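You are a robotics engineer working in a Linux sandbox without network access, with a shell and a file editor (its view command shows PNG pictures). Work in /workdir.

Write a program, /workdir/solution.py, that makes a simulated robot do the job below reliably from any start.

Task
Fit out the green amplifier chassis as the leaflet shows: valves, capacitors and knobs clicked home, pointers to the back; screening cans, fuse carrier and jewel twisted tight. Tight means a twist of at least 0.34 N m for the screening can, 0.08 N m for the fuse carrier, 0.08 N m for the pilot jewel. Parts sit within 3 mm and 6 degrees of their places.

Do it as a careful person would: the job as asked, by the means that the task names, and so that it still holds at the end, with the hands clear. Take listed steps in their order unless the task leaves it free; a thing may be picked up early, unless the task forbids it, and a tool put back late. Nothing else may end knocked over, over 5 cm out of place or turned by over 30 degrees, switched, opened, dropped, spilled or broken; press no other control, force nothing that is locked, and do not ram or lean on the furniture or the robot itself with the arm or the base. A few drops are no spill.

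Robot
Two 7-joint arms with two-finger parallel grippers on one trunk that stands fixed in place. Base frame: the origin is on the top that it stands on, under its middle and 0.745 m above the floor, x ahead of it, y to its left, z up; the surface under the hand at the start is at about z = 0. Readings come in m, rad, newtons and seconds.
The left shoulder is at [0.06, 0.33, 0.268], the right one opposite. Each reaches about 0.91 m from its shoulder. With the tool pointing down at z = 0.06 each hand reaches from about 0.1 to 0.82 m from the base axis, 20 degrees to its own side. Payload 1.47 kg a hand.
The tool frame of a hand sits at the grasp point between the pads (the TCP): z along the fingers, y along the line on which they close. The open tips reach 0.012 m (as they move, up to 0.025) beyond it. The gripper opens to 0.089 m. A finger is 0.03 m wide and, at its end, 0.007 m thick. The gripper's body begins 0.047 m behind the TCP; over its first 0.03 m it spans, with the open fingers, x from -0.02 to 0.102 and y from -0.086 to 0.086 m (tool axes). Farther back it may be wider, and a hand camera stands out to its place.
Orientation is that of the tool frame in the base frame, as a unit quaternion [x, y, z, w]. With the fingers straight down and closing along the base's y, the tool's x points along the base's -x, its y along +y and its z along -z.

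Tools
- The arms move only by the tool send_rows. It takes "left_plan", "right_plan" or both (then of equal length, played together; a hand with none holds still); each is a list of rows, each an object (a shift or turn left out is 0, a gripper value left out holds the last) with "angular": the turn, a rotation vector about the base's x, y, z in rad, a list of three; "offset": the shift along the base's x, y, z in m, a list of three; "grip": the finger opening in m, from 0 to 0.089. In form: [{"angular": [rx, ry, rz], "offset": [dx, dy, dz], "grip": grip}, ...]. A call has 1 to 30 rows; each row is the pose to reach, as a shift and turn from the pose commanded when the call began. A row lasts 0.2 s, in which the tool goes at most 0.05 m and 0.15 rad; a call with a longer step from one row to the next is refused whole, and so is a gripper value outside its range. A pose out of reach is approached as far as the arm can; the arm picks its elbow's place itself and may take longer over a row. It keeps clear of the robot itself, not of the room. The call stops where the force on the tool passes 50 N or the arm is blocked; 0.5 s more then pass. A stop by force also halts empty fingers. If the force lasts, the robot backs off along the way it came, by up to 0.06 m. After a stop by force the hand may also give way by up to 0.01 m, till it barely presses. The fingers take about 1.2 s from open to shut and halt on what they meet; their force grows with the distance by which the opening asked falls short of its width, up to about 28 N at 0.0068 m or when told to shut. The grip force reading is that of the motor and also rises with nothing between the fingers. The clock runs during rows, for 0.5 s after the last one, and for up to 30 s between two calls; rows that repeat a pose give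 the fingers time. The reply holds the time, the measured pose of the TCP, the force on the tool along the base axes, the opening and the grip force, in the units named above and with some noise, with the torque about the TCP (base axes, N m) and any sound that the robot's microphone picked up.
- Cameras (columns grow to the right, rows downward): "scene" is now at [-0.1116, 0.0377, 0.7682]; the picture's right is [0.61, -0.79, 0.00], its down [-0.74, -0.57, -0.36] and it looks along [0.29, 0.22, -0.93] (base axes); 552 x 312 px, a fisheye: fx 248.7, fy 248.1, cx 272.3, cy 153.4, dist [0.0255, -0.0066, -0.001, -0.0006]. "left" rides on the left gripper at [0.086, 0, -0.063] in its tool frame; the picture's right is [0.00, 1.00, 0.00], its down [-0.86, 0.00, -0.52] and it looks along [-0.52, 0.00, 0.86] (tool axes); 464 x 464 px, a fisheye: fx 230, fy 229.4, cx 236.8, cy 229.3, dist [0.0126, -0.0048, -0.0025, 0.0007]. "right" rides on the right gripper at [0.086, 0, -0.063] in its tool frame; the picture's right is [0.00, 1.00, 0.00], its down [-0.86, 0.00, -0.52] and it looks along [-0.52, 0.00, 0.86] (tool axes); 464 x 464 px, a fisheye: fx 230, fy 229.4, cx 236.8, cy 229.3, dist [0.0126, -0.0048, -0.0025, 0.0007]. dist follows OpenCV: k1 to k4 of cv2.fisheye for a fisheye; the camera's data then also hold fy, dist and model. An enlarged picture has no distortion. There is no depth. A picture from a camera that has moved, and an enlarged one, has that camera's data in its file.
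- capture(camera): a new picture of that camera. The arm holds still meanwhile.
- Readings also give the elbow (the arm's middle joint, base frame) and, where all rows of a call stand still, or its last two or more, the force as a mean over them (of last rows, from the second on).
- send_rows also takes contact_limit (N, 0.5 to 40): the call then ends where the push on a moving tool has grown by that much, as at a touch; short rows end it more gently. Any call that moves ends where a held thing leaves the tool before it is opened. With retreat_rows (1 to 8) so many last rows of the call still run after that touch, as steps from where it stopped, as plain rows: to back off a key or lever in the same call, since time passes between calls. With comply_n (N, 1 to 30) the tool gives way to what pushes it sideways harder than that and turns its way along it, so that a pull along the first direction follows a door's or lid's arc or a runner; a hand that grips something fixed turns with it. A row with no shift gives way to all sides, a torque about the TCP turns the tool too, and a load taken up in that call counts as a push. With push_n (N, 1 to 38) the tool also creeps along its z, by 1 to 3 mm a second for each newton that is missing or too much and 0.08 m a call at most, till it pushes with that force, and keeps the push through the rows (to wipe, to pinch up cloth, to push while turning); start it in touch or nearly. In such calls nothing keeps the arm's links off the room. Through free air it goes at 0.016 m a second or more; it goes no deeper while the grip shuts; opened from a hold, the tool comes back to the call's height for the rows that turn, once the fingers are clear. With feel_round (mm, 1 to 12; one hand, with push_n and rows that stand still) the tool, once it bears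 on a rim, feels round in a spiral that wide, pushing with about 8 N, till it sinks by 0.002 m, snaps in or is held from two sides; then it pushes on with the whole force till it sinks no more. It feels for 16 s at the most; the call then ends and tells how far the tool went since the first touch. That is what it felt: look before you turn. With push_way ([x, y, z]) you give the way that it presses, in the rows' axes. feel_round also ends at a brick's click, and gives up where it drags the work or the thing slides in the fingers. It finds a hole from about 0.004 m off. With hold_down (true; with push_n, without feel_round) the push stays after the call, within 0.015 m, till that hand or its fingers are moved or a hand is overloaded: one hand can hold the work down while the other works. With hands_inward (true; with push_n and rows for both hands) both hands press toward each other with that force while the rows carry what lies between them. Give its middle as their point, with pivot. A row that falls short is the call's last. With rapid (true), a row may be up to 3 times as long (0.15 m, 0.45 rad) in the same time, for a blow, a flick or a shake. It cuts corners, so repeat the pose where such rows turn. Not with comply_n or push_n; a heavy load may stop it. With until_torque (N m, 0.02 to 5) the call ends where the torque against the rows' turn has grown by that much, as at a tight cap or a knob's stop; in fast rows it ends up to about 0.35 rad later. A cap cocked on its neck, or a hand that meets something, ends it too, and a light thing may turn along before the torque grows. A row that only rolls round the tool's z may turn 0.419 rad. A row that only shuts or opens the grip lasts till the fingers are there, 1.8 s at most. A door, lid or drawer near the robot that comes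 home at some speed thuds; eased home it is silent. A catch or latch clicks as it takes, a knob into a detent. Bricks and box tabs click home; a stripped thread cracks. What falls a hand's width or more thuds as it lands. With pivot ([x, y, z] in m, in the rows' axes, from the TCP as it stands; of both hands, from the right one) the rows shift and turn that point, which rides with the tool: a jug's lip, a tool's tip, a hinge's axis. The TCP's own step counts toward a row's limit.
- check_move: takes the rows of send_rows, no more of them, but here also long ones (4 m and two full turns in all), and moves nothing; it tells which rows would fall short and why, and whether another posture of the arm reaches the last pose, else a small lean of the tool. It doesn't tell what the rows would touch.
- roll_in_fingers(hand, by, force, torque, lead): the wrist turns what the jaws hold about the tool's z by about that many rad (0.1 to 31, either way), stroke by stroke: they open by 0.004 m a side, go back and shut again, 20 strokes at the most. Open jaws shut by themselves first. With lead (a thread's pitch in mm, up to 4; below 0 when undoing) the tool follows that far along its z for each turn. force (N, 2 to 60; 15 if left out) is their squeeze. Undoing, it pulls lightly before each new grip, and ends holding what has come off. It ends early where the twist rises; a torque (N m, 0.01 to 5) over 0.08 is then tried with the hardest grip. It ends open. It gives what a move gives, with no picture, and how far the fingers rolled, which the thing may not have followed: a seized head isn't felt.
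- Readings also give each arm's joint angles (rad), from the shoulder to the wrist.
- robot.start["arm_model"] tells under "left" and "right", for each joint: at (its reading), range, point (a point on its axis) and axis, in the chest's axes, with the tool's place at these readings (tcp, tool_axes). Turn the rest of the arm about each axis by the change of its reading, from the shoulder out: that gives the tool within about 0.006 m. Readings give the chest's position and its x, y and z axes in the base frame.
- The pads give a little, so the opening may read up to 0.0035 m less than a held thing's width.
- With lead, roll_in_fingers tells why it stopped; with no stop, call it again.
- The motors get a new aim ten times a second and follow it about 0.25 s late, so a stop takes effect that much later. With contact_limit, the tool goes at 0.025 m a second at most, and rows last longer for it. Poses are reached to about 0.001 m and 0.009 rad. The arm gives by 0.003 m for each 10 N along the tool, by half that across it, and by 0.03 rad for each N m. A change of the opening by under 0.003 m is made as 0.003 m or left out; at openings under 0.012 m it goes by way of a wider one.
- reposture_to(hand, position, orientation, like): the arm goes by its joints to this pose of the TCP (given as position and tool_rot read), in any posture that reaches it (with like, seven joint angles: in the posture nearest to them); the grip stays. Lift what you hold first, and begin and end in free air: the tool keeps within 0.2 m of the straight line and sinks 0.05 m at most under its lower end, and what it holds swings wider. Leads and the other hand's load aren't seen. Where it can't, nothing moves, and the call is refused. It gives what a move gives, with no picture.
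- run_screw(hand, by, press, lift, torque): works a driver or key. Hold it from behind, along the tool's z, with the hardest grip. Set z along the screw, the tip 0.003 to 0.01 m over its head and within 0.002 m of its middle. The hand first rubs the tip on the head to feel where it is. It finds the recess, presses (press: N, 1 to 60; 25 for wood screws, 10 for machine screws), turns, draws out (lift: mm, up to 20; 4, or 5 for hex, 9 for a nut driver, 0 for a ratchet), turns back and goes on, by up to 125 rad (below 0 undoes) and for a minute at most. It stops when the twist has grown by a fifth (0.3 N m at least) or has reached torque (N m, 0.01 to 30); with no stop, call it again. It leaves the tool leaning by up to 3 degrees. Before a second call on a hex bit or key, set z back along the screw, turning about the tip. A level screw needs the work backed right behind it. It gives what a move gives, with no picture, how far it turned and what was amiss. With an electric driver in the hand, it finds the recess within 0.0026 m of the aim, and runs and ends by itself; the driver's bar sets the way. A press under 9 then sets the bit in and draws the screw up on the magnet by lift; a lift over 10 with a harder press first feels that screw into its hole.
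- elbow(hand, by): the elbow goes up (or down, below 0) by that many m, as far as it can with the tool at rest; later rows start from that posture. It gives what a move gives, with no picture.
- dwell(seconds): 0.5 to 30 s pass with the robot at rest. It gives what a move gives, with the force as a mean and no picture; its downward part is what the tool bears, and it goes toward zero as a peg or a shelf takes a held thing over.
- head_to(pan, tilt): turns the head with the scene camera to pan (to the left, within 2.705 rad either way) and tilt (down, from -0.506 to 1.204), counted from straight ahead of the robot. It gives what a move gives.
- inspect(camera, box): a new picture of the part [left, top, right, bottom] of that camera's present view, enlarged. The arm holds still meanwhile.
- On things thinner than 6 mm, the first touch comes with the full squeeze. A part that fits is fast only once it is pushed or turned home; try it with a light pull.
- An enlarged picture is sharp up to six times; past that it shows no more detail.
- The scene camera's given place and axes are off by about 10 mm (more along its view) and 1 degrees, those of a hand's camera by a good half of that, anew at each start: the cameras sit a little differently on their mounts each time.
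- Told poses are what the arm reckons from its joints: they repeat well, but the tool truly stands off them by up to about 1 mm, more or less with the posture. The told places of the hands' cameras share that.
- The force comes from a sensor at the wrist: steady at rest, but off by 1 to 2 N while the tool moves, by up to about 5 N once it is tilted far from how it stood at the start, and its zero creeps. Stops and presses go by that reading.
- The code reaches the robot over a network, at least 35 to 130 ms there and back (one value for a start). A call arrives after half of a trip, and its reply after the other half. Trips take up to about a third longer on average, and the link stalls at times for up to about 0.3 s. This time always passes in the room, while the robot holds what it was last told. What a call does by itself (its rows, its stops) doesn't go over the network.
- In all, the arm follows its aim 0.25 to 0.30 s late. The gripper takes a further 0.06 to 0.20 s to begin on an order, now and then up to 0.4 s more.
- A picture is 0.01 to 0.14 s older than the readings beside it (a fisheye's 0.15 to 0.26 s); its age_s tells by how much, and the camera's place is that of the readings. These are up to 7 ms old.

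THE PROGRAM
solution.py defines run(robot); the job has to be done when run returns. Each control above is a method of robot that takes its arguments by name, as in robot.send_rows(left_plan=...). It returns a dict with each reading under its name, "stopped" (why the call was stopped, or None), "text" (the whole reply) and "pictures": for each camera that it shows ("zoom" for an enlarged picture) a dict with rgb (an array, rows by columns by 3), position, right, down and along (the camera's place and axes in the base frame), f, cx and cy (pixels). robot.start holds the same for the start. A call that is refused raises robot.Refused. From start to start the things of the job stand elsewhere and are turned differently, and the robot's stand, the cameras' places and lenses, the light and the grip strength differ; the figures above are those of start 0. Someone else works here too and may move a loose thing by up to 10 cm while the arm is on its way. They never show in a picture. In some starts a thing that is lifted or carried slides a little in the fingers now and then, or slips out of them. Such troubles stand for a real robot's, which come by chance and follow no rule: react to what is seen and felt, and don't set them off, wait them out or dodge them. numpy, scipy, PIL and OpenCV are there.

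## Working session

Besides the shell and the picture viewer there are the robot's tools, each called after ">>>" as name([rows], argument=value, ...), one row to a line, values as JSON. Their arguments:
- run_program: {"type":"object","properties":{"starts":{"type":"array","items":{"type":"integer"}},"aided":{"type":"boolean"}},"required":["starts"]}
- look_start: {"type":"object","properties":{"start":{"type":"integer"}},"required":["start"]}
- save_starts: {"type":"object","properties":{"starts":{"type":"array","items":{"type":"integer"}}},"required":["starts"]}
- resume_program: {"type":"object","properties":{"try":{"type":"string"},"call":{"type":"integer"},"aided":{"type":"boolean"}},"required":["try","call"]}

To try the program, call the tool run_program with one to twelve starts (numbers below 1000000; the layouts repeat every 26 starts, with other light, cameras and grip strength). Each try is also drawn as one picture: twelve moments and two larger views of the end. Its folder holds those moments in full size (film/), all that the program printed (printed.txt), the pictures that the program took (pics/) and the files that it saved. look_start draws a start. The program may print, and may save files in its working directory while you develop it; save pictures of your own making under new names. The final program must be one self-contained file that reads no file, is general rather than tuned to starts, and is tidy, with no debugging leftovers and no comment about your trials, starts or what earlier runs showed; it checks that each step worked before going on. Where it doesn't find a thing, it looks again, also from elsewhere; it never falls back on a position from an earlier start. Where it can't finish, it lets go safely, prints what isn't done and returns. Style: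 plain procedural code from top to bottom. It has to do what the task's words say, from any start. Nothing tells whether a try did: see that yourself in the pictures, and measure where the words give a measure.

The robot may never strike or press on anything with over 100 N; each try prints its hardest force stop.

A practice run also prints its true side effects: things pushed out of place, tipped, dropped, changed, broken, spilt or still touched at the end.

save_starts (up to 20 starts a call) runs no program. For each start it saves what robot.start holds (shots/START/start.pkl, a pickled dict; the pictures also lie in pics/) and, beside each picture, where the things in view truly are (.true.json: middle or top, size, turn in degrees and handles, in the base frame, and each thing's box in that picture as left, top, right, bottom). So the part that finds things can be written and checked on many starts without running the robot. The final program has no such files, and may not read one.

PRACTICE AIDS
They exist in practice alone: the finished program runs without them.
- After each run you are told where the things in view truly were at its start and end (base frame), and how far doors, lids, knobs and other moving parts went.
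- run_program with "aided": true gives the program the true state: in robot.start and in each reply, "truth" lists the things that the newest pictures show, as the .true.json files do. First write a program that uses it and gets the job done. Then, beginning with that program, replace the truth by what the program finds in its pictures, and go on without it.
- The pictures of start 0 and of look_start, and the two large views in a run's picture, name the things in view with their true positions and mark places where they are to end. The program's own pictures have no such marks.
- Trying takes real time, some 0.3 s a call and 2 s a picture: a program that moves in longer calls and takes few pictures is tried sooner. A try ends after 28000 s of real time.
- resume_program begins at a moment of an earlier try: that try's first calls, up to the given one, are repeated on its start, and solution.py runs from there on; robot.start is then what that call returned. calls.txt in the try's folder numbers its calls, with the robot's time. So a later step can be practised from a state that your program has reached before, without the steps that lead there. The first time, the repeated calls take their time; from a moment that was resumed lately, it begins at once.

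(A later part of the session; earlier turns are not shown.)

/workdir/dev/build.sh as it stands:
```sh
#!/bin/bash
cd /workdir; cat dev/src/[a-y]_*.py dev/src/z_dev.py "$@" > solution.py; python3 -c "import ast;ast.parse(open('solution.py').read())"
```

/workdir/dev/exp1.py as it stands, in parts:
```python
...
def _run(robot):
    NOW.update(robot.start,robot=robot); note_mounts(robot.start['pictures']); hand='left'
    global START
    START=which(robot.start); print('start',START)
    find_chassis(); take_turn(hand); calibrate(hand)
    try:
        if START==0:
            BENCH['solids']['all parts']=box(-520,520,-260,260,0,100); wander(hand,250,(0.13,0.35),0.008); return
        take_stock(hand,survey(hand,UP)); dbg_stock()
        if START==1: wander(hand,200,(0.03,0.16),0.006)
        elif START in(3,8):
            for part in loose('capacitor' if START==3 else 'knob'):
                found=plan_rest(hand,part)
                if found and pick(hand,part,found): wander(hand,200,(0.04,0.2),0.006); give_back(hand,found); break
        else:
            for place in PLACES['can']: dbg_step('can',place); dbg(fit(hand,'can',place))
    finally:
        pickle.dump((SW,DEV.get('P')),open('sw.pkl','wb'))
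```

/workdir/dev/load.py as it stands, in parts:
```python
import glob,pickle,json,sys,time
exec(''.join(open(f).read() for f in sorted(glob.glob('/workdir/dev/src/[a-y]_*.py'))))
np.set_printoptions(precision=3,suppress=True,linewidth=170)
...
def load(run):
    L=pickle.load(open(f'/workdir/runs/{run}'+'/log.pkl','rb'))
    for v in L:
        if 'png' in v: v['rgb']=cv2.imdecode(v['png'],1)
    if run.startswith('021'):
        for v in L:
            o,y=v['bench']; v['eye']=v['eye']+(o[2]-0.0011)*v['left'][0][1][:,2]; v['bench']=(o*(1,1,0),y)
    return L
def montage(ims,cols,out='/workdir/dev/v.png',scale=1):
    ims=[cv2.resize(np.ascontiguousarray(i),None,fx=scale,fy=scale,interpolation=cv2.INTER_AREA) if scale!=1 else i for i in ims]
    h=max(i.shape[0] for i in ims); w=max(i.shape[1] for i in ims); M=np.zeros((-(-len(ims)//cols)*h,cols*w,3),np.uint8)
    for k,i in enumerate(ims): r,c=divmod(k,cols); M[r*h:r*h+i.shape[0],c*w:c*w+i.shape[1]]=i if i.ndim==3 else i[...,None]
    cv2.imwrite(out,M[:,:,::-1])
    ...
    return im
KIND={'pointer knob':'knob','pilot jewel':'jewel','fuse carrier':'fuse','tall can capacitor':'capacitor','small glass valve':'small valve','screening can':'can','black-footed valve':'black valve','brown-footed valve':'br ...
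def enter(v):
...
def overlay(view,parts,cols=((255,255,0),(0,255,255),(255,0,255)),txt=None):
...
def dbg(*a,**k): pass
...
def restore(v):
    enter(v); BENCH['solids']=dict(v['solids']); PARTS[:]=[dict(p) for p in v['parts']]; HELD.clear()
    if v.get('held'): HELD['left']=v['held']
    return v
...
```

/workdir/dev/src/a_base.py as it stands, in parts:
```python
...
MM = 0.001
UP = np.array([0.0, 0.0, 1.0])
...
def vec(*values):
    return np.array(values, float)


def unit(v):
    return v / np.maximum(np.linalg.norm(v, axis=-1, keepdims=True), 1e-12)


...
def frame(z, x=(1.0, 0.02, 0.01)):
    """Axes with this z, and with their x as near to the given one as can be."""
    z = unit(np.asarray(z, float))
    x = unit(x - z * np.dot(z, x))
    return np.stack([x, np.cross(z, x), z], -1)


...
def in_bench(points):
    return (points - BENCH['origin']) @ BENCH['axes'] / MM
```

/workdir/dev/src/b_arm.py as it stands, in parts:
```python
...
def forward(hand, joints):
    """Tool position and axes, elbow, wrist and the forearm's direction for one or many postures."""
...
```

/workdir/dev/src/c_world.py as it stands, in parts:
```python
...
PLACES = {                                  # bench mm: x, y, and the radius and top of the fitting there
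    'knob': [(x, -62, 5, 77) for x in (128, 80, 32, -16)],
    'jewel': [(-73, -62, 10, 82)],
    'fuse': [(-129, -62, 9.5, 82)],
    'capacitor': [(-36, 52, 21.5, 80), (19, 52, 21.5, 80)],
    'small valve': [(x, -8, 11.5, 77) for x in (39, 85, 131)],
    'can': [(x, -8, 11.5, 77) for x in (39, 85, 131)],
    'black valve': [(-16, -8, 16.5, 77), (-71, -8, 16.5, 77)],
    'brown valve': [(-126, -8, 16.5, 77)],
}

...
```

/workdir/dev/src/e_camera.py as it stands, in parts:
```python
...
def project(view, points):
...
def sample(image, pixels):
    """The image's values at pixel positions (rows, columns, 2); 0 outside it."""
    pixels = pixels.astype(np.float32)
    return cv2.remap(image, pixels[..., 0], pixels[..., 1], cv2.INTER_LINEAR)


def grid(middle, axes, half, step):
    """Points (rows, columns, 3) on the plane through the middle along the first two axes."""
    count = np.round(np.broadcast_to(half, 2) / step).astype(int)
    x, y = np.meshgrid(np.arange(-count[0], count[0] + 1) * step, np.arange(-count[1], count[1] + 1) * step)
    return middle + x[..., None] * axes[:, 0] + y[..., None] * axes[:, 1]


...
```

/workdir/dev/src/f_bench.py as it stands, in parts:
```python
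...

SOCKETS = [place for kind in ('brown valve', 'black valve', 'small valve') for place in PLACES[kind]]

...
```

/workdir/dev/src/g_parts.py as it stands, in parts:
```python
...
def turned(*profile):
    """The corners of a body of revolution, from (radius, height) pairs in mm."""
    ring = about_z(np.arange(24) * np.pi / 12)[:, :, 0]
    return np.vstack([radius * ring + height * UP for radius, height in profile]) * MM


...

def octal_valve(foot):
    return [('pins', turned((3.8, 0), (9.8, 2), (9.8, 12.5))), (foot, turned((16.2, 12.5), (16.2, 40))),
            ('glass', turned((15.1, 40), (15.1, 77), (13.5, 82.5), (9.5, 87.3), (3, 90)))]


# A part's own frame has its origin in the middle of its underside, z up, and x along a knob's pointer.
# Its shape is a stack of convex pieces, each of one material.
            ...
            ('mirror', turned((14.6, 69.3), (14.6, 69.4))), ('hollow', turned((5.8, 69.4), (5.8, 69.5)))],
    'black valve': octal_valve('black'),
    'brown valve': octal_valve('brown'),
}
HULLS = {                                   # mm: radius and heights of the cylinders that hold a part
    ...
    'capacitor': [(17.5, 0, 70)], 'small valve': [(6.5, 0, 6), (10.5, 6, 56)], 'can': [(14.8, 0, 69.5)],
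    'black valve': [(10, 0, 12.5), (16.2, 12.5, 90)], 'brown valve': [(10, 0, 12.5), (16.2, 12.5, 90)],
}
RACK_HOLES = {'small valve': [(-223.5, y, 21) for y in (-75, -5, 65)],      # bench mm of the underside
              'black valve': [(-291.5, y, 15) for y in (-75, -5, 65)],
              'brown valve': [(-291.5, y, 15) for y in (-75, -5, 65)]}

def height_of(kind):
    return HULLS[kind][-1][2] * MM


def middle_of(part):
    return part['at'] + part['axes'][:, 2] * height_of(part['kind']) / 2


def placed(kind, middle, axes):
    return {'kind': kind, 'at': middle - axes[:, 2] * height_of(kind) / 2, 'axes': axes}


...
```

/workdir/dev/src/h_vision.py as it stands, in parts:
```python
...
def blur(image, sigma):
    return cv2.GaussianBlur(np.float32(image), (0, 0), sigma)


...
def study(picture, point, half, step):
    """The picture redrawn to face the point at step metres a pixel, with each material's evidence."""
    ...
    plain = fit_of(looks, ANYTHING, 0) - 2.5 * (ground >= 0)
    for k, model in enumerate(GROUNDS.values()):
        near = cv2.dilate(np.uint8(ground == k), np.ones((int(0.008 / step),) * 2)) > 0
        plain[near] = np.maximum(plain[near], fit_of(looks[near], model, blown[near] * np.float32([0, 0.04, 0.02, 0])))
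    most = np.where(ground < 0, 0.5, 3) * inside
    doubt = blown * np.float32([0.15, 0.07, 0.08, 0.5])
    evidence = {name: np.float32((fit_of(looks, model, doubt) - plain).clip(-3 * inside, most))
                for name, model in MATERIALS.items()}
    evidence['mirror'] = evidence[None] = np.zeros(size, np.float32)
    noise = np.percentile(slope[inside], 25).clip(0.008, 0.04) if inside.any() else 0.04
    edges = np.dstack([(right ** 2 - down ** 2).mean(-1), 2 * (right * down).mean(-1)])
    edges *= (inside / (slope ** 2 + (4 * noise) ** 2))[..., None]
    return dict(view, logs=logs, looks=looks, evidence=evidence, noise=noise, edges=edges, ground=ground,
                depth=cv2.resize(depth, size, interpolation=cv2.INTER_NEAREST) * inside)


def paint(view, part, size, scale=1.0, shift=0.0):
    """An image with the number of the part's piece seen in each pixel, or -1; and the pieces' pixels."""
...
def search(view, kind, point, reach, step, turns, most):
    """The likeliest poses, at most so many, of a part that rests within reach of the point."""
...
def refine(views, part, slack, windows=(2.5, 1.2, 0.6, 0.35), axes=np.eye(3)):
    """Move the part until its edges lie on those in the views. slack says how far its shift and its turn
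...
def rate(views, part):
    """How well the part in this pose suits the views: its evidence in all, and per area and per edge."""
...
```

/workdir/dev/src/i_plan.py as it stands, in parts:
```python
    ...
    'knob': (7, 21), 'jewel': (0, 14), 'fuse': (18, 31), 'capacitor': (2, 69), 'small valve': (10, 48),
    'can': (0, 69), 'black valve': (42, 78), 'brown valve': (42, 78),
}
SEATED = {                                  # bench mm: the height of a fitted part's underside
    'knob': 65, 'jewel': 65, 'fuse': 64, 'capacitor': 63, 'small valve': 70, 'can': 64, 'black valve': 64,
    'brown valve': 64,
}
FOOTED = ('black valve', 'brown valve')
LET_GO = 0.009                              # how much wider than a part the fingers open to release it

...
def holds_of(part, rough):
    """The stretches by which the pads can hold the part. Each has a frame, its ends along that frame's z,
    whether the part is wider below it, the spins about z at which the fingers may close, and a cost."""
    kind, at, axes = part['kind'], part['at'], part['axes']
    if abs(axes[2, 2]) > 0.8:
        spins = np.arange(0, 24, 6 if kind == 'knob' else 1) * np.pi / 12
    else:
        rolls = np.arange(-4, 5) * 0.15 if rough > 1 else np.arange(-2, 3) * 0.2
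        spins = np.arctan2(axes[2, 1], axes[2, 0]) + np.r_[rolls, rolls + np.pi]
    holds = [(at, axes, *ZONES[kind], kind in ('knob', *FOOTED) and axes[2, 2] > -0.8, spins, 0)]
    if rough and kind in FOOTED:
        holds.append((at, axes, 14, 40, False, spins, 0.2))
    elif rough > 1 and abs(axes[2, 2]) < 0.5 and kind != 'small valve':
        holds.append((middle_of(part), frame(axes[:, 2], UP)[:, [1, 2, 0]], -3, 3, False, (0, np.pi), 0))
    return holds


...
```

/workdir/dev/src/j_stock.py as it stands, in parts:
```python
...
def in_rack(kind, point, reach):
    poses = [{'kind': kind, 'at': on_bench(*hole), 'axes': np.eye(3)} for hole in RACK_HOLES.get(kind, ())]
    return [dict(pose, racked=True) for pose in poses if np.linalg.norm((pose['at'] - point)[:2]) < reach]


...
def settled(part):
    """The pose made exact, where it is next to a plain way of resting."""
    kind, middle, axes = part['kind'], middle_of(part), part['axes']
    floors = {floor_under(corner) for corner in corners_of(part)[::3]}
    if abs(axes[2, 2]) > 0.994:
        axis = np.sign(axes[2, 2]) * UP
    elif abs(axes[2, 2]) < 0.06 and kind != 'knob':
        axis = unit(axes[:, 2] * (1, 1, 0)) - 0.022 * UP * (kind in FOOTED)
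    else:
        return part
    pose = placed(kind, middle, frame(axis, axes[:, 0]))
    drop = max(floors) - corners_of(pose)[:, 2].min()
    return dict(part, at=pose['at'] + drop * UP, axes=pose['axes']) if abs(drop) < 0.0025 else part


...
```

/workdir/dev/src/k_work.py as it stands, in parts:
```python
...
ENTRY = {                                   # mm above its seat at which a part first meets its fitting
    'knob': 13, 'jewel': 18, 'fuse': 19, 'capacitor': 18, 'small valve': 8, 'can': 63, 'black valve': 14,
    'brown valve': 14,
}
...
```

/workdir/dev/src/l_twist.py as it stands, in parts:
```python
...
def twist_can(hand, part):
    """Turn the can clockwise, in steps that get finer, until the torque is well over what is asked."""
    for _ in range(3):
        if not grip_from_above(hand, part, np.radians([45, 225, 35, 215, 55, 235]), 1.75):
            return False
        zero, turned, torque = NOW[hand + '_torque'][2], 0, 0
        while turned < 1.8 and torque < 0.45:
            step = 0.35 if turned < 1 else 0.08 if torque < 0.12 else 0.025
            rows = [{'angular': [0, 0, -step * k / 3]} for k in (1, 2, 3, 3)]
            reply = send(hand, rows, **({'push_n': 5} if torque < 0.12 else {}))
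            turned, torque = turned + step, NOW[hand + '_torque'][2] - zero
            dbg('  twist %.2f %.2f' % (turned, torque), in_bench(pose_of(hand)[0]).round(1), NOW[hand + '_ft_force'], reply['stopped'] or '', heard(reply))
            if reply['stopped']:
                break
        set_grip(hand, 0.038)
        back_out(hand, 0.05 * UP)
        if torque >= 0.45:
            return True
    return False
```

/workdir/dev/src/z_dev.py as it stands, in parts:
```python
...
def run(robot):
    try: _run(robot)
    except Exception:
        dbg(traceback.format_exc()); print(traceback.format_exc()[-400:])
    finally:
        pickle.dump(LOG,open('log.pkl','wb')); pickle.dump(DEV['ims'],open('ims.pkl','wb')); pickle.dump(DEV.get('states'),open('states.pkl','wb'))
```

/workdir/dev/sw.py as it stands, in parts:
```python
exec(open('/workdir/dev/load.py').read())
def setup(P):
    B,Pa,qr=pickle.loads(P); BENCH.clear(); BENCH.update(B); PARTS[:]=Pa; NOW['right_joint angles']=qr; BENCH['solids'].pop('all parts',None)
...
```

```bash
cd /workdir; cat > dev/t15.py <<'EOF'
exec(open('/workdir/dev/sw.py').read())
for s in (3,8):
    SW,P=pickle.load(open(f'/workdir/runs/023_start{s}/sw.pkl','rb')); setup(P[0]); W=[w for w in SW if w['np']>0 and w['held']]
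    idx=[i for i,w in enumerate(W) if w['depth']==0]+[len(W)]
    for a,b in zip(idx,idx[1:]):
        if W[a]['ok']: continue
        q0,q=W[a]['q0'],W[a]['q']; fr=lambda x:(x-q0)@(q-q0)/((q-q0)@(q-q0))
        seq=' '.join('%s%.2f'%('+' if w['ok'] else '-',fr(w['q'])) for w in W[a:b] if w['depth']<9)
        p0,p1=forward('left',q0)[0],forward('left',q)[0]
        print(s,seq,'|',in_bench(p0).round(),in_bench(p1).round(),q.round(1))
EOF
python3 dev/t15.py | sed 's/  */ /g;s/\. / /g;s/\.]/]/g'
```

```text
3 -1.00 +0.50 -1.00 +0.75 -1.00 +0.86 +1.00 | [-411 -53 107] [-55 108 412] [-0.2 -0.3 0.2 2.3 -1.8 -0.2 -0.2]
3 -1.00 -0.50 +0.25 +0.50 +1.00 | [-54 109 417] [ 380 -123 192] [ 0.2 -0.8 0.7 2.7 -2.3 -1 -0.9]
3 -1.00 +0.50 +1.00 | [197 87 655] [-131 169 606] [ 0.5 -0.1 -0.2 1.7 -1.2 0.5 0.8]
3 -1.00 +0.50 -1.00 +0.76 +1.00 | [ 304 -182 178] [ 429 -353 492] [ 1.8 -1.6 0.1 2.6 0.5 1.2 1.1]
3 -1.00 +0.50 -1.00 +0.75 +1.00 | [ 429 -353 492] [ 331 -280 163] [ 1.8 -0.3 0.4 2.6 -0.1 1.7 -0.7]
3 -1.00 +0.50 +1.00 | [-217 -253 436] [ -48 -112 193] [-0.7 -0.8 0.6 2.9 -2 -0.1 0.1]
3 -1.00 -0.50 +0.25 +0.50 +1.00 | [ -48 -112 193] [-206 -116 515] [-1.1 -0.4 0.3 2.5 -0.9 -1 -0.8]
3 -1.00 +0.50 +1.00 | [ 42 117 261] [ -33 -181 154] [-0.8 -0.3 0.2 2.6 -2.6 -0.6 1.4]
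3 -1.00 +0.50 -1.00 +0.75 -1.00 +0.87 -1.00 +0.93 -1.00 | [ -33 -181 154] [ 82 -307 74] [-2.3 -0.5 1.4 2.7 -2.6 -0.9 0.6]
3 -1.00 +0.50 -1.00 +0.75 +1.00 | [-48 76 673] [-142 -241 150] [-0.6 -0.3 -0.1 2.6 -2.4 -0.1 2.2]
3 -1.00 +0.50 +1.00 | [ 26 -149 136] [-158 -206 216] [-0.5 -0.5 -0.2 2.9 -1.2 0 1.4]
3 -1.00 +0.50 +1.00 | [175 -17 308] [-234 -219 200] [ 0.7 0.5 -1.5 2 0.7 1.3 2.7]
3 -1.00 +0.50 +1.00 | [114 168 249] [204 -39 103] [-0.5 -0.3 0.7 2.8 -2 -0.6 1.2]
3 -1.00 -0.50 +0.25 +0.50 +1.00 | [218 28 223] [ 49 -195 118] [ 0 -0.4 0.2 2.8 -0.3 1.1 1.2]
3 -1.00 -0.50 -0.25 +0.25 +0.25 +0.50 +1.00 +0.48 +-0.18 | [-224 -450 170] [ 26 -257 143] [ 1.8 -0.2 -1.2 2.7 2.3 -1.1 -2.7]
8 -1.00 +0.50 -1.00 +0.75 -1.00 +0.87 +1.00 | [155 97 144] [-124 34 455] [-0.5 -0.5 0.2 2.3 -1.5 -0.3 -2.2]
8 -1.00 +0.50 -1.00 +0.75 +1.00 | [ 63 -232 128] [-36 -49 215] [ 0.3 -0.6 -0 2.8 -1.2 0.6 -0.6]
8 -1.00 +0.50 +1.00 | [ -16 -236 153] [-13 -27 126] [-0 -0.2 0.3 2.7 -1.1 0.5 -2.5]
8 -1.00 +0.50 +1.00 | [-303 62 216] [-230 -150 285] [-1.1 0.5 0.2 1.9 -1.8 -1.3 2.7]
8 -1.00 -0.50 -0.25 +0.12 +0.25 +0.50 +1.00 | [-125 -7 425] [ 93 -60 200] [ 0.7 -0.6 -0.3 2.6 -0.1 1.1 -0.2]
8 -1.00 +0.50 -1.00 -0.75 +0.62 +0.75 +1.00 | [ -3 61 407] [ 14 -3 194] [-0.9 0.2 1.7 2.5 1.9 -0.9 -0.2]
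8 -1.00 +0.50 +1.00 | [ -98 -237 162] [ 212 -139 94] [ 1.7 -0.4 -0.8 2.8 2.7 -0.7 1.9]
8 -1.00 -0.50 +0.25 -0.50 +0.38 +0.50 +1.00 | [157 32 266] [140 22 216] [ 0.7 -0.5 -0.6 2.7 1 0.9 -0.5]
8 -1.00 +0.50 -1.00 +0.73 +1.00 | [ 96 47 198] [180 -88 192] [ 1.6 -0.4 -0.2 2.8 2.3 -1 -2.6]
8 -1.00 +0.50 +1.00 | [181 -87 192] [ 3 42 186] [ 1.1 -0.5 -0.9 2.7 1.3 0.2 -2.8]
8 -1.00 +0.50 +1.00 | [ 90 83 326] [ 61 -218 154] [ 1.4 -0.6 -0.9 2.7 2.4 -1.1 -1.4]
8 -1.00 +0.50 +1.00 | [119 52 607] [ 70 -211 76] [ 0.3 -0.1 -0.1 2.7 -0.3 1.2 -2.3]
8 -1.00 +0.50 +1.00 | [ 70 -211 76] [ 85 -250 77] [-1.2 0 0.5 2.7 0.3 1.3 1.7]
8 -1.00 -0.50 +0.25 +0.50 -1.00 -0.74 +0.61 +0.74 +1.00 | [-180 -78 238] [ -34 -250 114] [-1.8 0.1 0.3 2.9 -1.9 -0.8 2.1]
8 -1.00 +0.50 -1.00 +0.76 +1.00 | [ -34 -250 114] [-183 -241 177] [-0.2 -0.4 -0.4 2.7 -0.9 0.3 2 ]
8 -1.00 +0.50 -1.00 +0.72 +1.00 | [-378 -79 364] [ 61 190 537] [ 0.3 -0.3 -0.1 2.1 -1.5 -0.4 1.1]
8 -1.00 +0.50 -1.00 +0.75 +1.00 | [-285 -126 356] [132 -70 117] [ 1.4 -0.6 -0.6 2.9 2.2 -0.5 -0.7]
8 -1.00 +0.50 +1.00 | [132 -70 117] [-123 55 334] [ 1 -0.5 -0.9 2.4 1.1 0.2 0.3]
8 -1.00 -0.50 +0.25 -0.50 -0.37 +0.30 -0.37 | [ 671 -101 237] [ 671 -101 77] [ 0.4 0.9 1.2 2.3 -0 0.4 1.8]
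8 -1.00 +0.50 -1.00 +0.75 -1.00 +0.87 -1.00 +0.93 +1.00 | [ 142 -176 181] [ 263 -120 141] [-0.2 0.2 1.6 2.4 -0.5 1.6 -2.3]
8 -1.00 -0.50 +0.25 +0.50 +1.00 | [ 263 -120 141] [ 172 -102 347] [-0.4 -1.1 0.8 2.3 0.2 1.7 -2.2]
8 -1.00 -0.50 +0.25 -0.50 +0.38 -0.50 +0.44 -0.50 | [ 341 -237 112] [ 341 -237 272] [ 0.5 -1.2 0.6 2.6 0.4 1.9 -2.4]
8 -1.00 +0.50 -1.00 +0.75 +1.00 | [ 60 -3 396] [192 -8 139] [ 0.4 -0.4 -0.2 2.9 -1.9 -0.3 -0.7]
8 -1.00 +0.50 +1.00 | [192 -8 139] [-110 12 299] [-0.1 -0.3 -0.1 2.6 -1.4 -0.1 0.3]
8 -1.00 +0.50 +1.00 | [-110 12 299] [ 38 -265 103] [ 0.7 -0.3 -0.3 2.9 -0.8 1.3 1.8]
8 -1.00 +0.50 +1.00 | [152 91 229] [ 18 -307 74] [ 0.8 -0.6 -1.1 2.8 2.3 -0.7 2.6]
8 -1.00 +0.50 -1.00 +0.75 +1.00 | [ 19 -306 74] [-149 -107 318] [ 0.4 -0.8 -0.7 2.7 0.1 0.2 1.4]
8 -1.00 -0.50 +0.25 -0.50 +0.38 +0.50 +1.00 | [-150 -40 430] [ 67 -202 183] [ 1.1 -0.7 -0.4 2.8 2.4 -1.1 -2.2]
8 -1.00 +0.50 -1.00 +0.75 +1.00 | [ 67 -203 183] [ 98 180 340] [ 0.7 -0.3 -0.1 2.4 1.2 0.1 -0.2]
8 -1.00 +0.50 -1.00 +0.74 -1.00 +0.86 -1.00 -0.91 | [-44 -50 143] [ 71 -171 55] [-1.7 -0.7 1.3 2.9 1.3 1.5 1.7]
8 -1.00 -0.50 +0.25 +0.50 +1.00 | [ 424 -194 91] [ 236 -192 139] [ 0.4 -0.3 -0.1 2.7 0.3 1.5 -1.4]
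```

```bash
cd /workdir; python3 - <<'EOF'
import re
def sub(f,a,b,n=1):
    p='/workdir/dev/src/'+f; s=open(p).read(); assert s.count(a)>=1,(f,a); open(p,'w').write(s.replace(a,b))
sub('c_world.py',"""    'black valve': [(-16, -8, 16.5, 77), (-71, -8, 16.5, 77)],
    'brown valve': [(-126, -8, 16.5, 77)],
}""","""    'footed valve': [(x, -8, 16.5, 77) for x in (-16, -71, -126)],
}
BROWN_SOCKET = PLACES['footed valve'][2]""")
sub('f_bench.py',"SOCKETS = [place for kind in ('brown valve', 'black valve', 'small valve') for place in PLACES[kind]]","SOCKETS = PLACES['footed valve'] + PLACES['small valve']")
sub('g_parts.py',"""def octal_valve(foot):
    return [('pins', turned((3.8, 0), (9.8, 2), (9.8, 12.5))), (foot, turned((16.2, 12.5), (16.2, 40))),
            ('glass', turned((15.1, 40), (15.1, 77), (13.5, 82.5), (9.5, 87.3), (3, 90)))]


""","")
sub('g_parts.py',"""    'black valve': octal_valve('black'),
    'brown valve': octal_valve('brown'),
""","""    'footed valve': [('pins', turned((3.8, 0), (9.8, 2), (9.8, 12.5))), ('foot', turned((16.2, 12.5), (16.2, 40))),
                     ('glass', turned((15.1, 40), (15.1, 77), (13.5, 82.5), (9.5, 87.3), (3, 90)))],
""")
sub('g_parts.py',"""    'black valve': [(10, 0, 12.5), (16.2, 12.5, 90)], 'brown valve': [(10, 0, 12.5), (16.2, 12.5, 90)],""","""    'footed valve': [(10, 0, 12.5), (16.2, 12.5, 90)],""")
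sub('g_parts.py',"""              'black valve': [(-291.5, y, 15) for y in (-75, -5, 65)],
              'brown valve': [(-291.5, y, 15) for y in (-75, -5, 65)]}""","""              'footed valve': [(-291.5, y, 15) for y in (-75, -5, 65)]}""")
sub('h_vision.py',"""    evidence['mirror'] =""","""    evidence['foot'] = np.maximum(evidence['black'], evidence['brown'])
    evidence['mirror'] =""")
sub('i_plan.py',"'can': (0, 69), 'black valve': (42, 78), 'brown valve': (42, 78),","'can': (0, 69), 'footed valve': (42, 78),")
sub('i_plan.py',"""'can': 64, 'black valve': 64,
    'brown valve': 64,
}
FOOTED = ('black valve', 'brown valve')
""","""'can': 64, 'footed valve': 64,
}
""")
sub('i_plan.py',"('knob', *FOOTED)","('knob', 'footed valve')")
sub('i_plan.py',"kind in FOOTED","kind == 'footed valve'")
sub('j_stock.py',"(kind in FOOTED)","(kind == 'footed valve')")
sub('k_work.py',"""'can': 63, 'black valve': 14,
    'brown valve': 14,""","""'can': 63, 'footed valve': 14,""")
sub('m_main.py',"'black valve', 'brown valve')","'footed valve')")
sub('z_dev.py',"'black-footed valve':'black valve','brown-footed valve':'brown valve'","'black-footed valve':'footed valve','brown-footed valve':'footed valve'")
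s=open('dev/load.py').read()
s=s.replace("'black-footed valve':'black valve','brown-footed valve':'brown valve'","'black-footed valve':'footed valve','brown-footed valve':'footed valve'")
s=s.replace("    if run.startswith('021'):","""    for v in L:
        for p in v.get('parts',[])+[v.get('part') or {},v.get('held') or {}]:
            if p.get('kind') in('black valve','brown valve'): p['kind']='footed valve'
    if run.startswith('021'):""")
open('dev/load.py','w').write(s)
EOF
grep -n "FOOTED\|black valve\|brown valve" dev/src/*.py; grep -c "examine 0 can" runs/02[23]*/dbg.txt; grep -h "examine . can\|before can" runs/02[23]*/dbg.txt | awk '{print}' | python3 -c "
import sys,re
for l in sys.stdin:
    m=re.search(r'tilt (\d+)/(\d+)',l)
    if m and min(abs(int(m[1])-int(m[2])),abs(180-int(m[1])-int(m[2])))>2: print(re.sub(r'\s+',' ',l)[:130])
" | head -50
```

```text
dev/src/j_stock.py:100:    for kind in FOOTED if part['kind'] in FOOTED else [part['kind']]:
runs/022_start0/dbg.txt:8
runs/022_start10/dbg.txt:8
runs/022_start21/dbg.txt:10
runs/022_start4/dbg.txt:10
runs/023_start0/dbg.txt:0
runs/023_start1/dbg.txt:3
runs/023_start3/dbg.txt:3
runs/023_start5/dbg.txt:14
runs/023_start6/dbg.txt:15
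runs/023_start7/dbg.txt:17
runs/023_start8/dbg.txt:3
 148 150.8 examine 0 can [446. -94. 17.] sc 6131 col 1.97 sh 0.82 err [ 1.9 -0.5 2.4] tilt 93/90 
 146 154.9 examine 0 can [ -6. 145. 20.] sc 7996 col 2.56 sh 0.96 err [-0.3 0.5 -0.8] tilt 99/78 
 861 1346.1 examine 1 can [296. 73. 25.] sc 13551 col 2.32 sh 0.89 err [-0.5 0.1 -1.3] tilt 85/90 
 866 1358.9 before can [297. 74. 25.] sc 1437 col 0.54 sh 0.66 err [-0.6 -1.7 -1.4] tilt 86/90 shift [-0.2 -1.8 -0.1] 
 915 1435.3 examine 1 can [297. 73. 25.] sc 13786 col 2.37 sh 0.89 err [-0.2 0.2 -1.6] tilt 85/90 
 920 1442.2 before can [299. 74. 25.] sc 1598 col 0.55 sh 0.70 err [-1.1 -1.5 -1.8] tilt 86/90 shift [-0.9 -1.7 -0.2] 
 969 1516.6 examine 1 can [296. 74. 26.] sc 14003 col 2.37 sh 0.90 err [-0.1 0.2 -1.5] tilt 86/90 
 974 1524.3 before can [298. 75. 25.] sc 1619 col 0.57 sh 0.70 err [-0.8 -1.9 -1.6] tilt 86/90 shift [-0.7 -2.2 -0.1] 
1024 1599.5 examine 1 can [297. 75. 25.] sc 13722 col 2.35 sh 0.90 err [ 0.3 0.5 -0.9] tilt 85/90 
 147 158.5 examine 0 can [ 159. -141. 30.] sc 6443 col 2.01 sh 0.86 err [0.5 1.8 4. ] tilt 102/91 
 618 943.3 examine 0 can [-181. -278. 21.] sc 7238 col 2.41 sh 0.83 err [0.2 1.1 5.7] tilt 96/90 
 621 947.6 examine 1 can [-179. -278. 13.] sc 14217 col 2.52 sh 0.87 err [-0.3 -0.2 -1.6] tilt 85/90 
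 626 955.8 before can [-181. -278. 13.] sc 3049 col 1.17 sh 0.69 err [ 0.6 1.3 -1.7] tilt 85/90 shift [ 1. 1.5 -0.1] 
 120 123.9 examine 1 can [173. 5. 29.] sc 8478 col 1.50 sh 0.73 err [0.2 1.7 1.9] tilt 94/90 
1220 1780.6 examine 0 can [461. 31. 17.] sc 6046 col 1.93 sh 0.88 err [-1.2 0.9 1.7] tilt 84/90 
1243 1816.9 examine 0 can [461. 31. 16.] sc 6049 col 1.91 sh 0.87 err [-1.4 0.9 2.4] tilt 95/90 
1266 1849.9 examine 0 can [463. 31. 16.] sc 5968 col 1.88 sh 0.87 err [-1.5 0.1 1.9] tilt 95/90 
1325 1947.7 before can [177. 5. 29.] sc 4638 col 1.07 sh 0.97 err [-2.6 -0.8 1.7] tilt 94/90 shift [-2.8 -2.5 -0.2] 
 117 119.1 examine 0 can [ 107. -146. 27.] sc 7237 col 2.67 sh 0.80 err [-1.5 0.7 0.2] tilt 95/90 
 255 313.9 examine 0 can [ -0. 191. 15.] sc 1865 col 0.50 sh 0.71 err [-10.9 -66.3 -2.4] tilt 90/85 
 258 318.1 examine 1 can [ -2. 195. 15.] sc 3599 col 0.47 sh 0.76 err [ -7.3 -67.7 -1.8] tilt 100/85 
 261 323.2 examine 2 can [ -2. 195. 15.] sc 5208 col 0.48 sh 0.73 err [ -7.3 -67.5 -2.2] tilt 100/85 
 265 328.8 examine 3 can [ -1. 195. 14.] sc 6485 col 0.47 sh 0.70 err [ -7.3 -68. -2.7] tilt 98/85 
 269 334.2 examine 0 can [197. 259. 15.] sc 1279 col 0.50 sh 0.51 err [-102.4 -253.6 -2.4] tilt 90/85 
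 272 338.2 examine 1 can [196. 259. 10.] sc 2522 col 0.50 sh 0.52 err [-102. -253.2 -6.6] tilt 89/85 
 275 341.9 examine 2 can [196. 258. 10.] sc 4105 col 0.50 sh 0.53 err [-102.4 -252.7 -6.9] tilt 89/85 
 387 523.5 examine 0 can [ 367. -193. 17.] sc 4243 col 1.21 sh 0.85 err [ 1.8 -2.2 3. ] tilt 85/90 
 114 107.9 examine 1 can [217. -6. 49.] sc 3385 col 0.51 sh 0.64 err [2.1 3.2 2.1] tilt 174/0 
 152 156.9 examine 0 can [ 221. -199. 27.] sc 7108 col 2.19 sh 0.82 err [ 5.6 1.2 11.6] tilt 85/90 
```

```bash
cd /workdir; cat > dev/ex.py <<'EOF'
exec(open('/workdir/dev/load.py').read())
def groups(run):
    """the sets of close views that examine took"""
    import re
    L={v['n']:v for v in load(run) if v['tag']=='close'}; G=[]
    for l in open(f'/workdir/runs/{run}/dbg.txt'):
        m=re.match(r' *(\d+) +\S+ +examine (\d)',l)
        if m and int(m[1]) in L:
            if m[2]=='0' or not G: G.append([])
            G[-1].append(L[int(m[1])])
        m=re.match(r' *(\d+) +\S+ +before',l)
        if m and int(m[1]) in L: L[int(m[1])]['before']=True
    return G,[v for v in L.values() if v.get('before')]
def studied(v):
    restore(v); part=v['part']; half=0.065 if height_of(part['kind'])>0.05 else 0.045
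    return study(v,middle_of(part),half,half/210)
def truth_of(v,part):
    T=[t for t in v['truth'] or [] if KIND.get(t['name'])==part['kind']]
    if not T: return None
    t=min(T,key=lambda t:np.linalg.norm(middle_of(part)-t['centre'])); return t if np.linalg.norm(middle_of(part)-t['centre'])<0.03 else None
RUNS=sorted(r.split('/')[-1] for r in glob.glob('/workdir/runs/02[2-9]_start*')+glob.glob('/workdir/runs/03*_start*'))
EOF
cat > dev/t16.py <<'EOF'
exec(open('/workdir/dev/ex.py').read())
for run in RUNS:
    G,B=groups(run); out=[]
    for g in G:
        p=g[-1]['part']
        if p['kind']!='footed valve': continue
        t=truth_of(g[-1],p)
        if not t: continue
        V=[studied(v) for v in g]; f=rate(V,refine(V,p,(0.01,0.01,0.004,0.2,0.2,0.3)))
        px=np.vstack([v['looks'][(paint(v,f,len(v['rgb']))[0]==1)&(v['depth']>np.linalg.norm(middle_of(f)-v['eye'])-0.0)] for v in V])
        px2=np.vstack([v['looks'][(paint(v,f,len(v['rgb']))[0]==1)] for v in V])
        out.append('%s%s %.2f/%.2f b%.1f'%(t['name'][:3],'R' if t['tilt']<5 else '',np.median(px2[:,1]),np.percentile(px2[:,1],75),np.median(px2[:,0])))
        if run==RUNS[0]: print(t['yaw'],t['tilt'],np.degrees(np.arctan2(f['axes'][1,2],f['axes'][0,2])).round())
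    print(run,out)
EOF
OMP_NUM_THREADS=1 python3 dev/t16.py
```

```text
17.0 91 104.0
-37.0 91 50.0
89.0 91 175.0
022_start0 ['bla 0.04/0.06 b3.6', 'bla 0.06/0.12 b3.7', 'bro 0.68/0.71 b4.3']
022_start10 ['bla 0.05/0.07 b3.7', 'bro 0.63/0.69 b4.6', 'blaR 0.24/0.27 b3.7', 'blaR 0.24/0.27 b3.7', 'blaR 0.24/0.27 b3.7', 'bla 0.11/0.19 b3.9', 'bro 0.62/0.67 b4.6', 'bro 0.60/0.65 b4.6', 'bro 0.62/0.66 b4.6', 'bro 0.60/0.65 b4.6', 'bro 0.59/0.65 b4.6', 'bro 0.59/0.65 b4.6', 'bro 0.58/0.65 b4.6', 'bro 0.61/0.65 b4.4']
022_start21 ['bla 0.05/0.07 b3.7', 'bla 0.05/0.08 b3.7', 'broR 0.65/0.68 b4.1', 'bla 0.06/0.08 b3.7', 'bla 0.05/0.07 b3.7', 'bla 0.05/0.07 b3.7', 'bla 0.05/0.07 b3.7', 'bla 0.05/0.07 b3.7']
022_start4 ['bla 0.04/0.06 b3.7', 'bla 0.05/0.08 b3.7', 'bro 0.61/0.64 b4.5', 'bla 0.04/0.08 b3.7', 'bla 0.05/0.08 b3.7', 'bla 0.04/0.06 b3.9', 'bro 0.65/0.69 b4.4', 'bro 0.65/0.69 b4.4', 'bro 0.65/0.69 b4.4']
023_start0 []
023_start1 ['bla 0.06/0.09 b3.7', 'bla 0.05/0.08 b3.7', 'bro 0.57/0.66 b4.3']
023_start3 ['bla 0.05/0.10 b3.7', 'bro 0.62/0.67 b4.4']
023_start5 ['bla 0.04/0.06 b3.8', 'bla 0.04/0.06 b3.9', 'bro 0.62/0.66 b4.5']
023_start6 ['bla 0.06/0.08 b3.8', 'bla 0.06/0.08 b3.7', 'bro 0.56/0.61 b4.4']
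023_start7 ['bla 0.03/0.04 b3.8', 'bro 0.60/0.64 b4.4']
023_start8 ['bla 0.05/0.09 b3.7', 'bro 0.61/0.65 b4.3', 'bla 0.05/0.07 b3.7']
```

```bash
cd /workdir; cat > dev/t17.py <<'EOF'
exec(open('/workdir/dev/ex.py').read())
import json
ims=[]
for run in RUNS:
    s=int(run.split('start')[1]); T=[t for f in glob.glob(f'/workdir/shots/{s%26}/pics/*.true.json') for t in json.load(open(f))['things']]
    L=[v for v in load(run) if v['tag']=='tile'][:45]; out=[]
    for v in L:
        restore(v); P=in_rack('footed valve',v['point'],0.092)+in_rack('small valve',v['point'],0.092)
        if not P: continue
        view=study(v,v['point'],0.135,0.0005)
        for p in P:
            f=rate([view],p); true=p['kind']=='small valve' or any('footed' in t['name'] and np.linalg.norm(middle_of(p)-t['centre'])<0.01 for t in T)
            if true and p['kind']!='small valve':
                px=view['looks'][paint(view,f,len(view['rgb']))[0]==1]; ims.append(overlay(view,[f])); print(run,np.median(px,0),px.std(0),len(px))
            out.append('%s%s%d %.0f/%.1f/%.2f'%('*' if true else '',p['kind'][0],round(in_bench(p['at'])[1]),f['score'],f['colour'],f['sharp']))
    print(run,' '.join(o for o in sorted(out) if o[0]=='*' or int(o.split()[1].split('/')[0])>200))
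montage(ims[:8],4,scale=0.7)
EOF
OMP_NUM_THREADS=1 python3 dev/t17.py
```

```text
022_start0 *s-5 1809/1.1/0.81 *s-75 1350/0.5/0.84 *s-75 2837/2.4/0.88 *s65 2037/1.5/0.78 *s65 2315/1.8/0.88
022_start10 [ 4.07   0.222 -0.392 -2.166] [0.256 0.039 0.07  0.821] 1899
022_start10 [ 3.758  0.263 -0.46  -2.083] [0.338 0.041 0.081 0.736] 2174
022_start10 *f-5 3426/0.6/0.92 *f-5 4000/0.8/0.90 *s-5 2002/1.4/0.80 *s-75 1665/1.1/0.73 *s-75 2818/2.3/0.88 *s65 1999/1.4/0.78 *s65 2165/1.6/0.88
022_start21 [ 4.296  0.521 -0.551 -2.682] [0.213 0.096 0.083 0.661] 2102
022_start21 [ 4.263  0.535 -0.565 -2.651] [0.216 0.099 0.089 0.708] 1775
022_start21 *f65 4395/1.1/0.82 *f65 4633/1.2/0.93 *s-5 1309/0.8/0.73 *s-75 1105/0.6/0.71 *s-75 2572/2.0/0.88 *s65 1725/1.2/0.84 *s65 922/0.5/0.66
022_start4 *s-5 1531/0.9/0.77 *s-75 1497/1.0/0.72 *s-75 2528/2.2/0.80 *s65 1870/1.2/0.80 *s65 2042/1.5/0.88
023_start0 
023_start1 *s-5 2157/1.4/0.86 *s-75 1941/1.2/0.81 *s-75 2983/2.4/0.93 *s65 1939/1.3/0.82 *s65 2095/1.5/0.89
023_start3 [ 3.919  0.209 -0.413 -2.082] [0.299 0.041 0.069 0.888] 1901
023_start3 [ 3.739  0.237 -0.452 -2.097] [0.312 0.052 0.104 0.867] 2164
023_start3 *f-5 4283/0.9/0.92 *f-5 4618/1.0/0.95 *s-5 2200/1.4/0.89 *s-75 2248/1.6/0.82 *s-75 2778/2.2/0.90 *s65 2151/1.6/0.89 *s65 2190/1.6/0.82
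023_start5 *s-5 1636/1.1/0.75 *s-75 1272/1.0/0.63 *s-75 2798/2.2/0.90 *s65 1643/1.2/0.71 *s65 2102/1.6/0.85
023_start6 *s-5 1947/1.3/0.81 *s-75 1343/0.8/0.73 *s-75 2966/2.4/0.92 *s65 2020/1.4/0.81 *s65 2157/1.6/0.89
023_start7 [ 3.915  0.239 -0.331 -2.272] [0.259 0.048 0.1   0.769] 1951
023_start7 [ 3.471  0.262 -0.402 -1.941] [0.381 0.043 0.09  0.709] 2258
023_start7 *f-75 3535/0.8/0.87 *f-75 3684/0.8/0.88 *s-5 1503/0.9/0.75 *s-75 1317/0.9/0.69 *s-75 2635/2.1/0.88 *s65 1096/0.6/0.74 *s65 1377/0.9/0.73
023_start8 *s-5 2115/1.5/0.81 *s-75 1669/1.1/0.77 *s-75 2943/2.3/0.94 *s65 2089/1.5/0.80 *s65 2171/1.6/0.89
```

```bash
cd /workdir; cat > dev/t18.py <<'EOF'
exec(open('/workdir/dev/ex.py').read())
D=[]
for run in RUNS:
    G,B=groups(run); seen=set()
    for v in [v for g in G for v in g]+B:
        p=v['part']
        if p['kind'] not in('can','capacitor'): continue
        t=truth_of(v,p)
        if not t: continue
        key=(*np.round(np.array(t['centre'])*200),*np.round(v['eye']*50))
        if key in seen: continue
        seen.add(key); view=studied(v)
        a,b=np.radians(t['yaw']+90),np.radians(t['tilt']); axis=vec(np.cos(a)*np.sin(b),np.sin(a)*np.sin(b),np.cos(b))
        if 5<t['tilt']<175:
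            mine=p['axes'][:,2]*(1,1,0); 
            if abs(unit(mine)@unit(axis*(1,1,0)))>0.9: axis=unit(unit(mine)*np.sign(mine@axis)*np.sin(b)+UP*np.cos(b))
        f=refine([view],placed(p['kind'],vec(*t['centre']),frame(axis)),(0.002,0.002,0.001,0.01,0.01,0.1))
        D.append(dict(run=run,n=v['n'],true=f,view={k:view[k] for k in('rgb','eye','axes','f','cx','cy','step')},before=v.get('before'),logs=view['logs'].astype(np.float16),noise=view['noise']))
pickle.dump(D,open('/workdir/dev/ends.pkl','wb'))
ims={True:[],False:[]}
for d in D:
    f,v=d['true'],d['view']; c=unit(v['eye']-middle_of(f))@f['axes'][:,2]
    if f['kind']=='can' and abs(c)>0.3:
        P=f['at']+f['axes'][:,2]*(0.0694 if c>0 else 0); ax=frame(f['axes'][:,2]*np.sign(c),np.cross(f['axes'][:,2],v['eye']-P))
        im=sample(v['rgb'],project(v,grid(P,ax,0.018,0.00033))).copy(); cv2.putText(im,'%.2f'%c,(1,10),0,0.38,(255,255,0)); ims[bool(c>0)].append(im)
print(len(ims[True]),len(ims[False]))
montage(ims[True][:48]+[ims[True][0]*0]*(-min(48,len(ims[True]))%12)+ims[False][:48],12)
EOF
OMP_NUM_THREADS=1 python3 dev/t18.py
```

```text
40 46
```

View /workdir/dev/v.png

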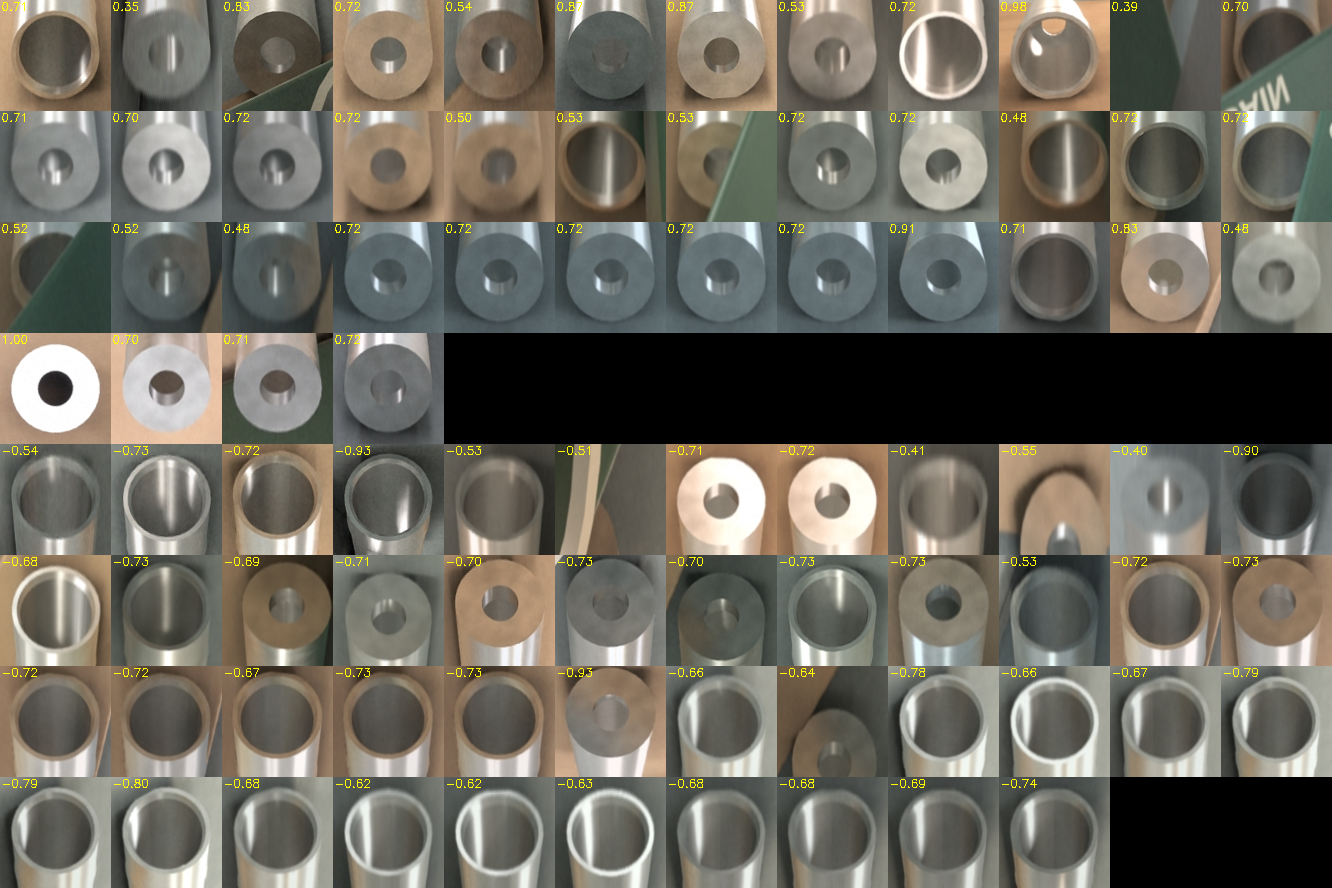

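```bash
cd /workdir; cat > dev/t19.py <<'EOF'
exec(open('/workdir/dev/load.py').read())
def ring_in(view, middle, axis, radius):
    """How plainly a circle of this radius shows on the face near this middle, from 0 to 1."""
    step = 0.0003
    face = blur(sample(view['logs'], project(view, grid(middle, frame(axis), 0.018, step))), 1)
    down, right = np.gradient(face * np.float32(MM / step), axis=(0, 1))
    edges = np.dstack([(right ** 2 - down ** 2).mean(-1), 2 * (right * down).mean(-1)])
    edges /= (right ** 2 + down ** 2).mean(-1, keepdims=True) + np.float32(1.5 * view['noise']) ** 2
    x, y = grid(np.zeros(2), np.eye(2), 0.014, step).transpose(2, 0, 1) + 1e-9
    band = (1 - np.abs(np.hypot(x, y) - radius) / 0.0006).clip(0)
    pattern = np.dstack([x * x - y * y, 2 * x * y]) * (band / band.sum() / (x * x + y * y))[..., None]
    return cv2.matchTemplate(edges, np.float32(pattern), cv2.TM_CCORR).max()
D=pickle.load(open('/workdir/dev/ends.pkl','rb')); out=[]
for d in D:
    f,v=d['true'],dict(d['view'],logs=np.float32(d['logs']),noise=d['noise']); c=unit(v['eye']-middle_of(f))@f['axes'][:,2]
    if f['kind']=='can' and abs(c)>0.3:
        P=f['at']+f['axes'][:,2]*(0.0694 if c>0 else 0); ax=frame(f['axes'][:,2]*np.sign(c),np.cross(f['axes'][:,2],v['eye']-P))
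        s,l=ring_in(v,P,f['axes'][:,2],0.0058),ring_in(v,P,f['axes'][:,2],0.0121)
        im=sample(v['rgb'],project(v,grid(P,ax,0.018,0.00033))).copy(); cv2.putText(im,'%.2f %.2f'%(s,l),(1,10),0,0.42,(255,255,0)); out.append((s-l,im))
out.sort(key=lambda o:o[0]); montage([o[1] for o in out[:6]+out[24:66]+out[-12:]],12)
EOF
OMP_NUM_THREADS=1 python3 dev/t19.py
```

```text
(no output)
```

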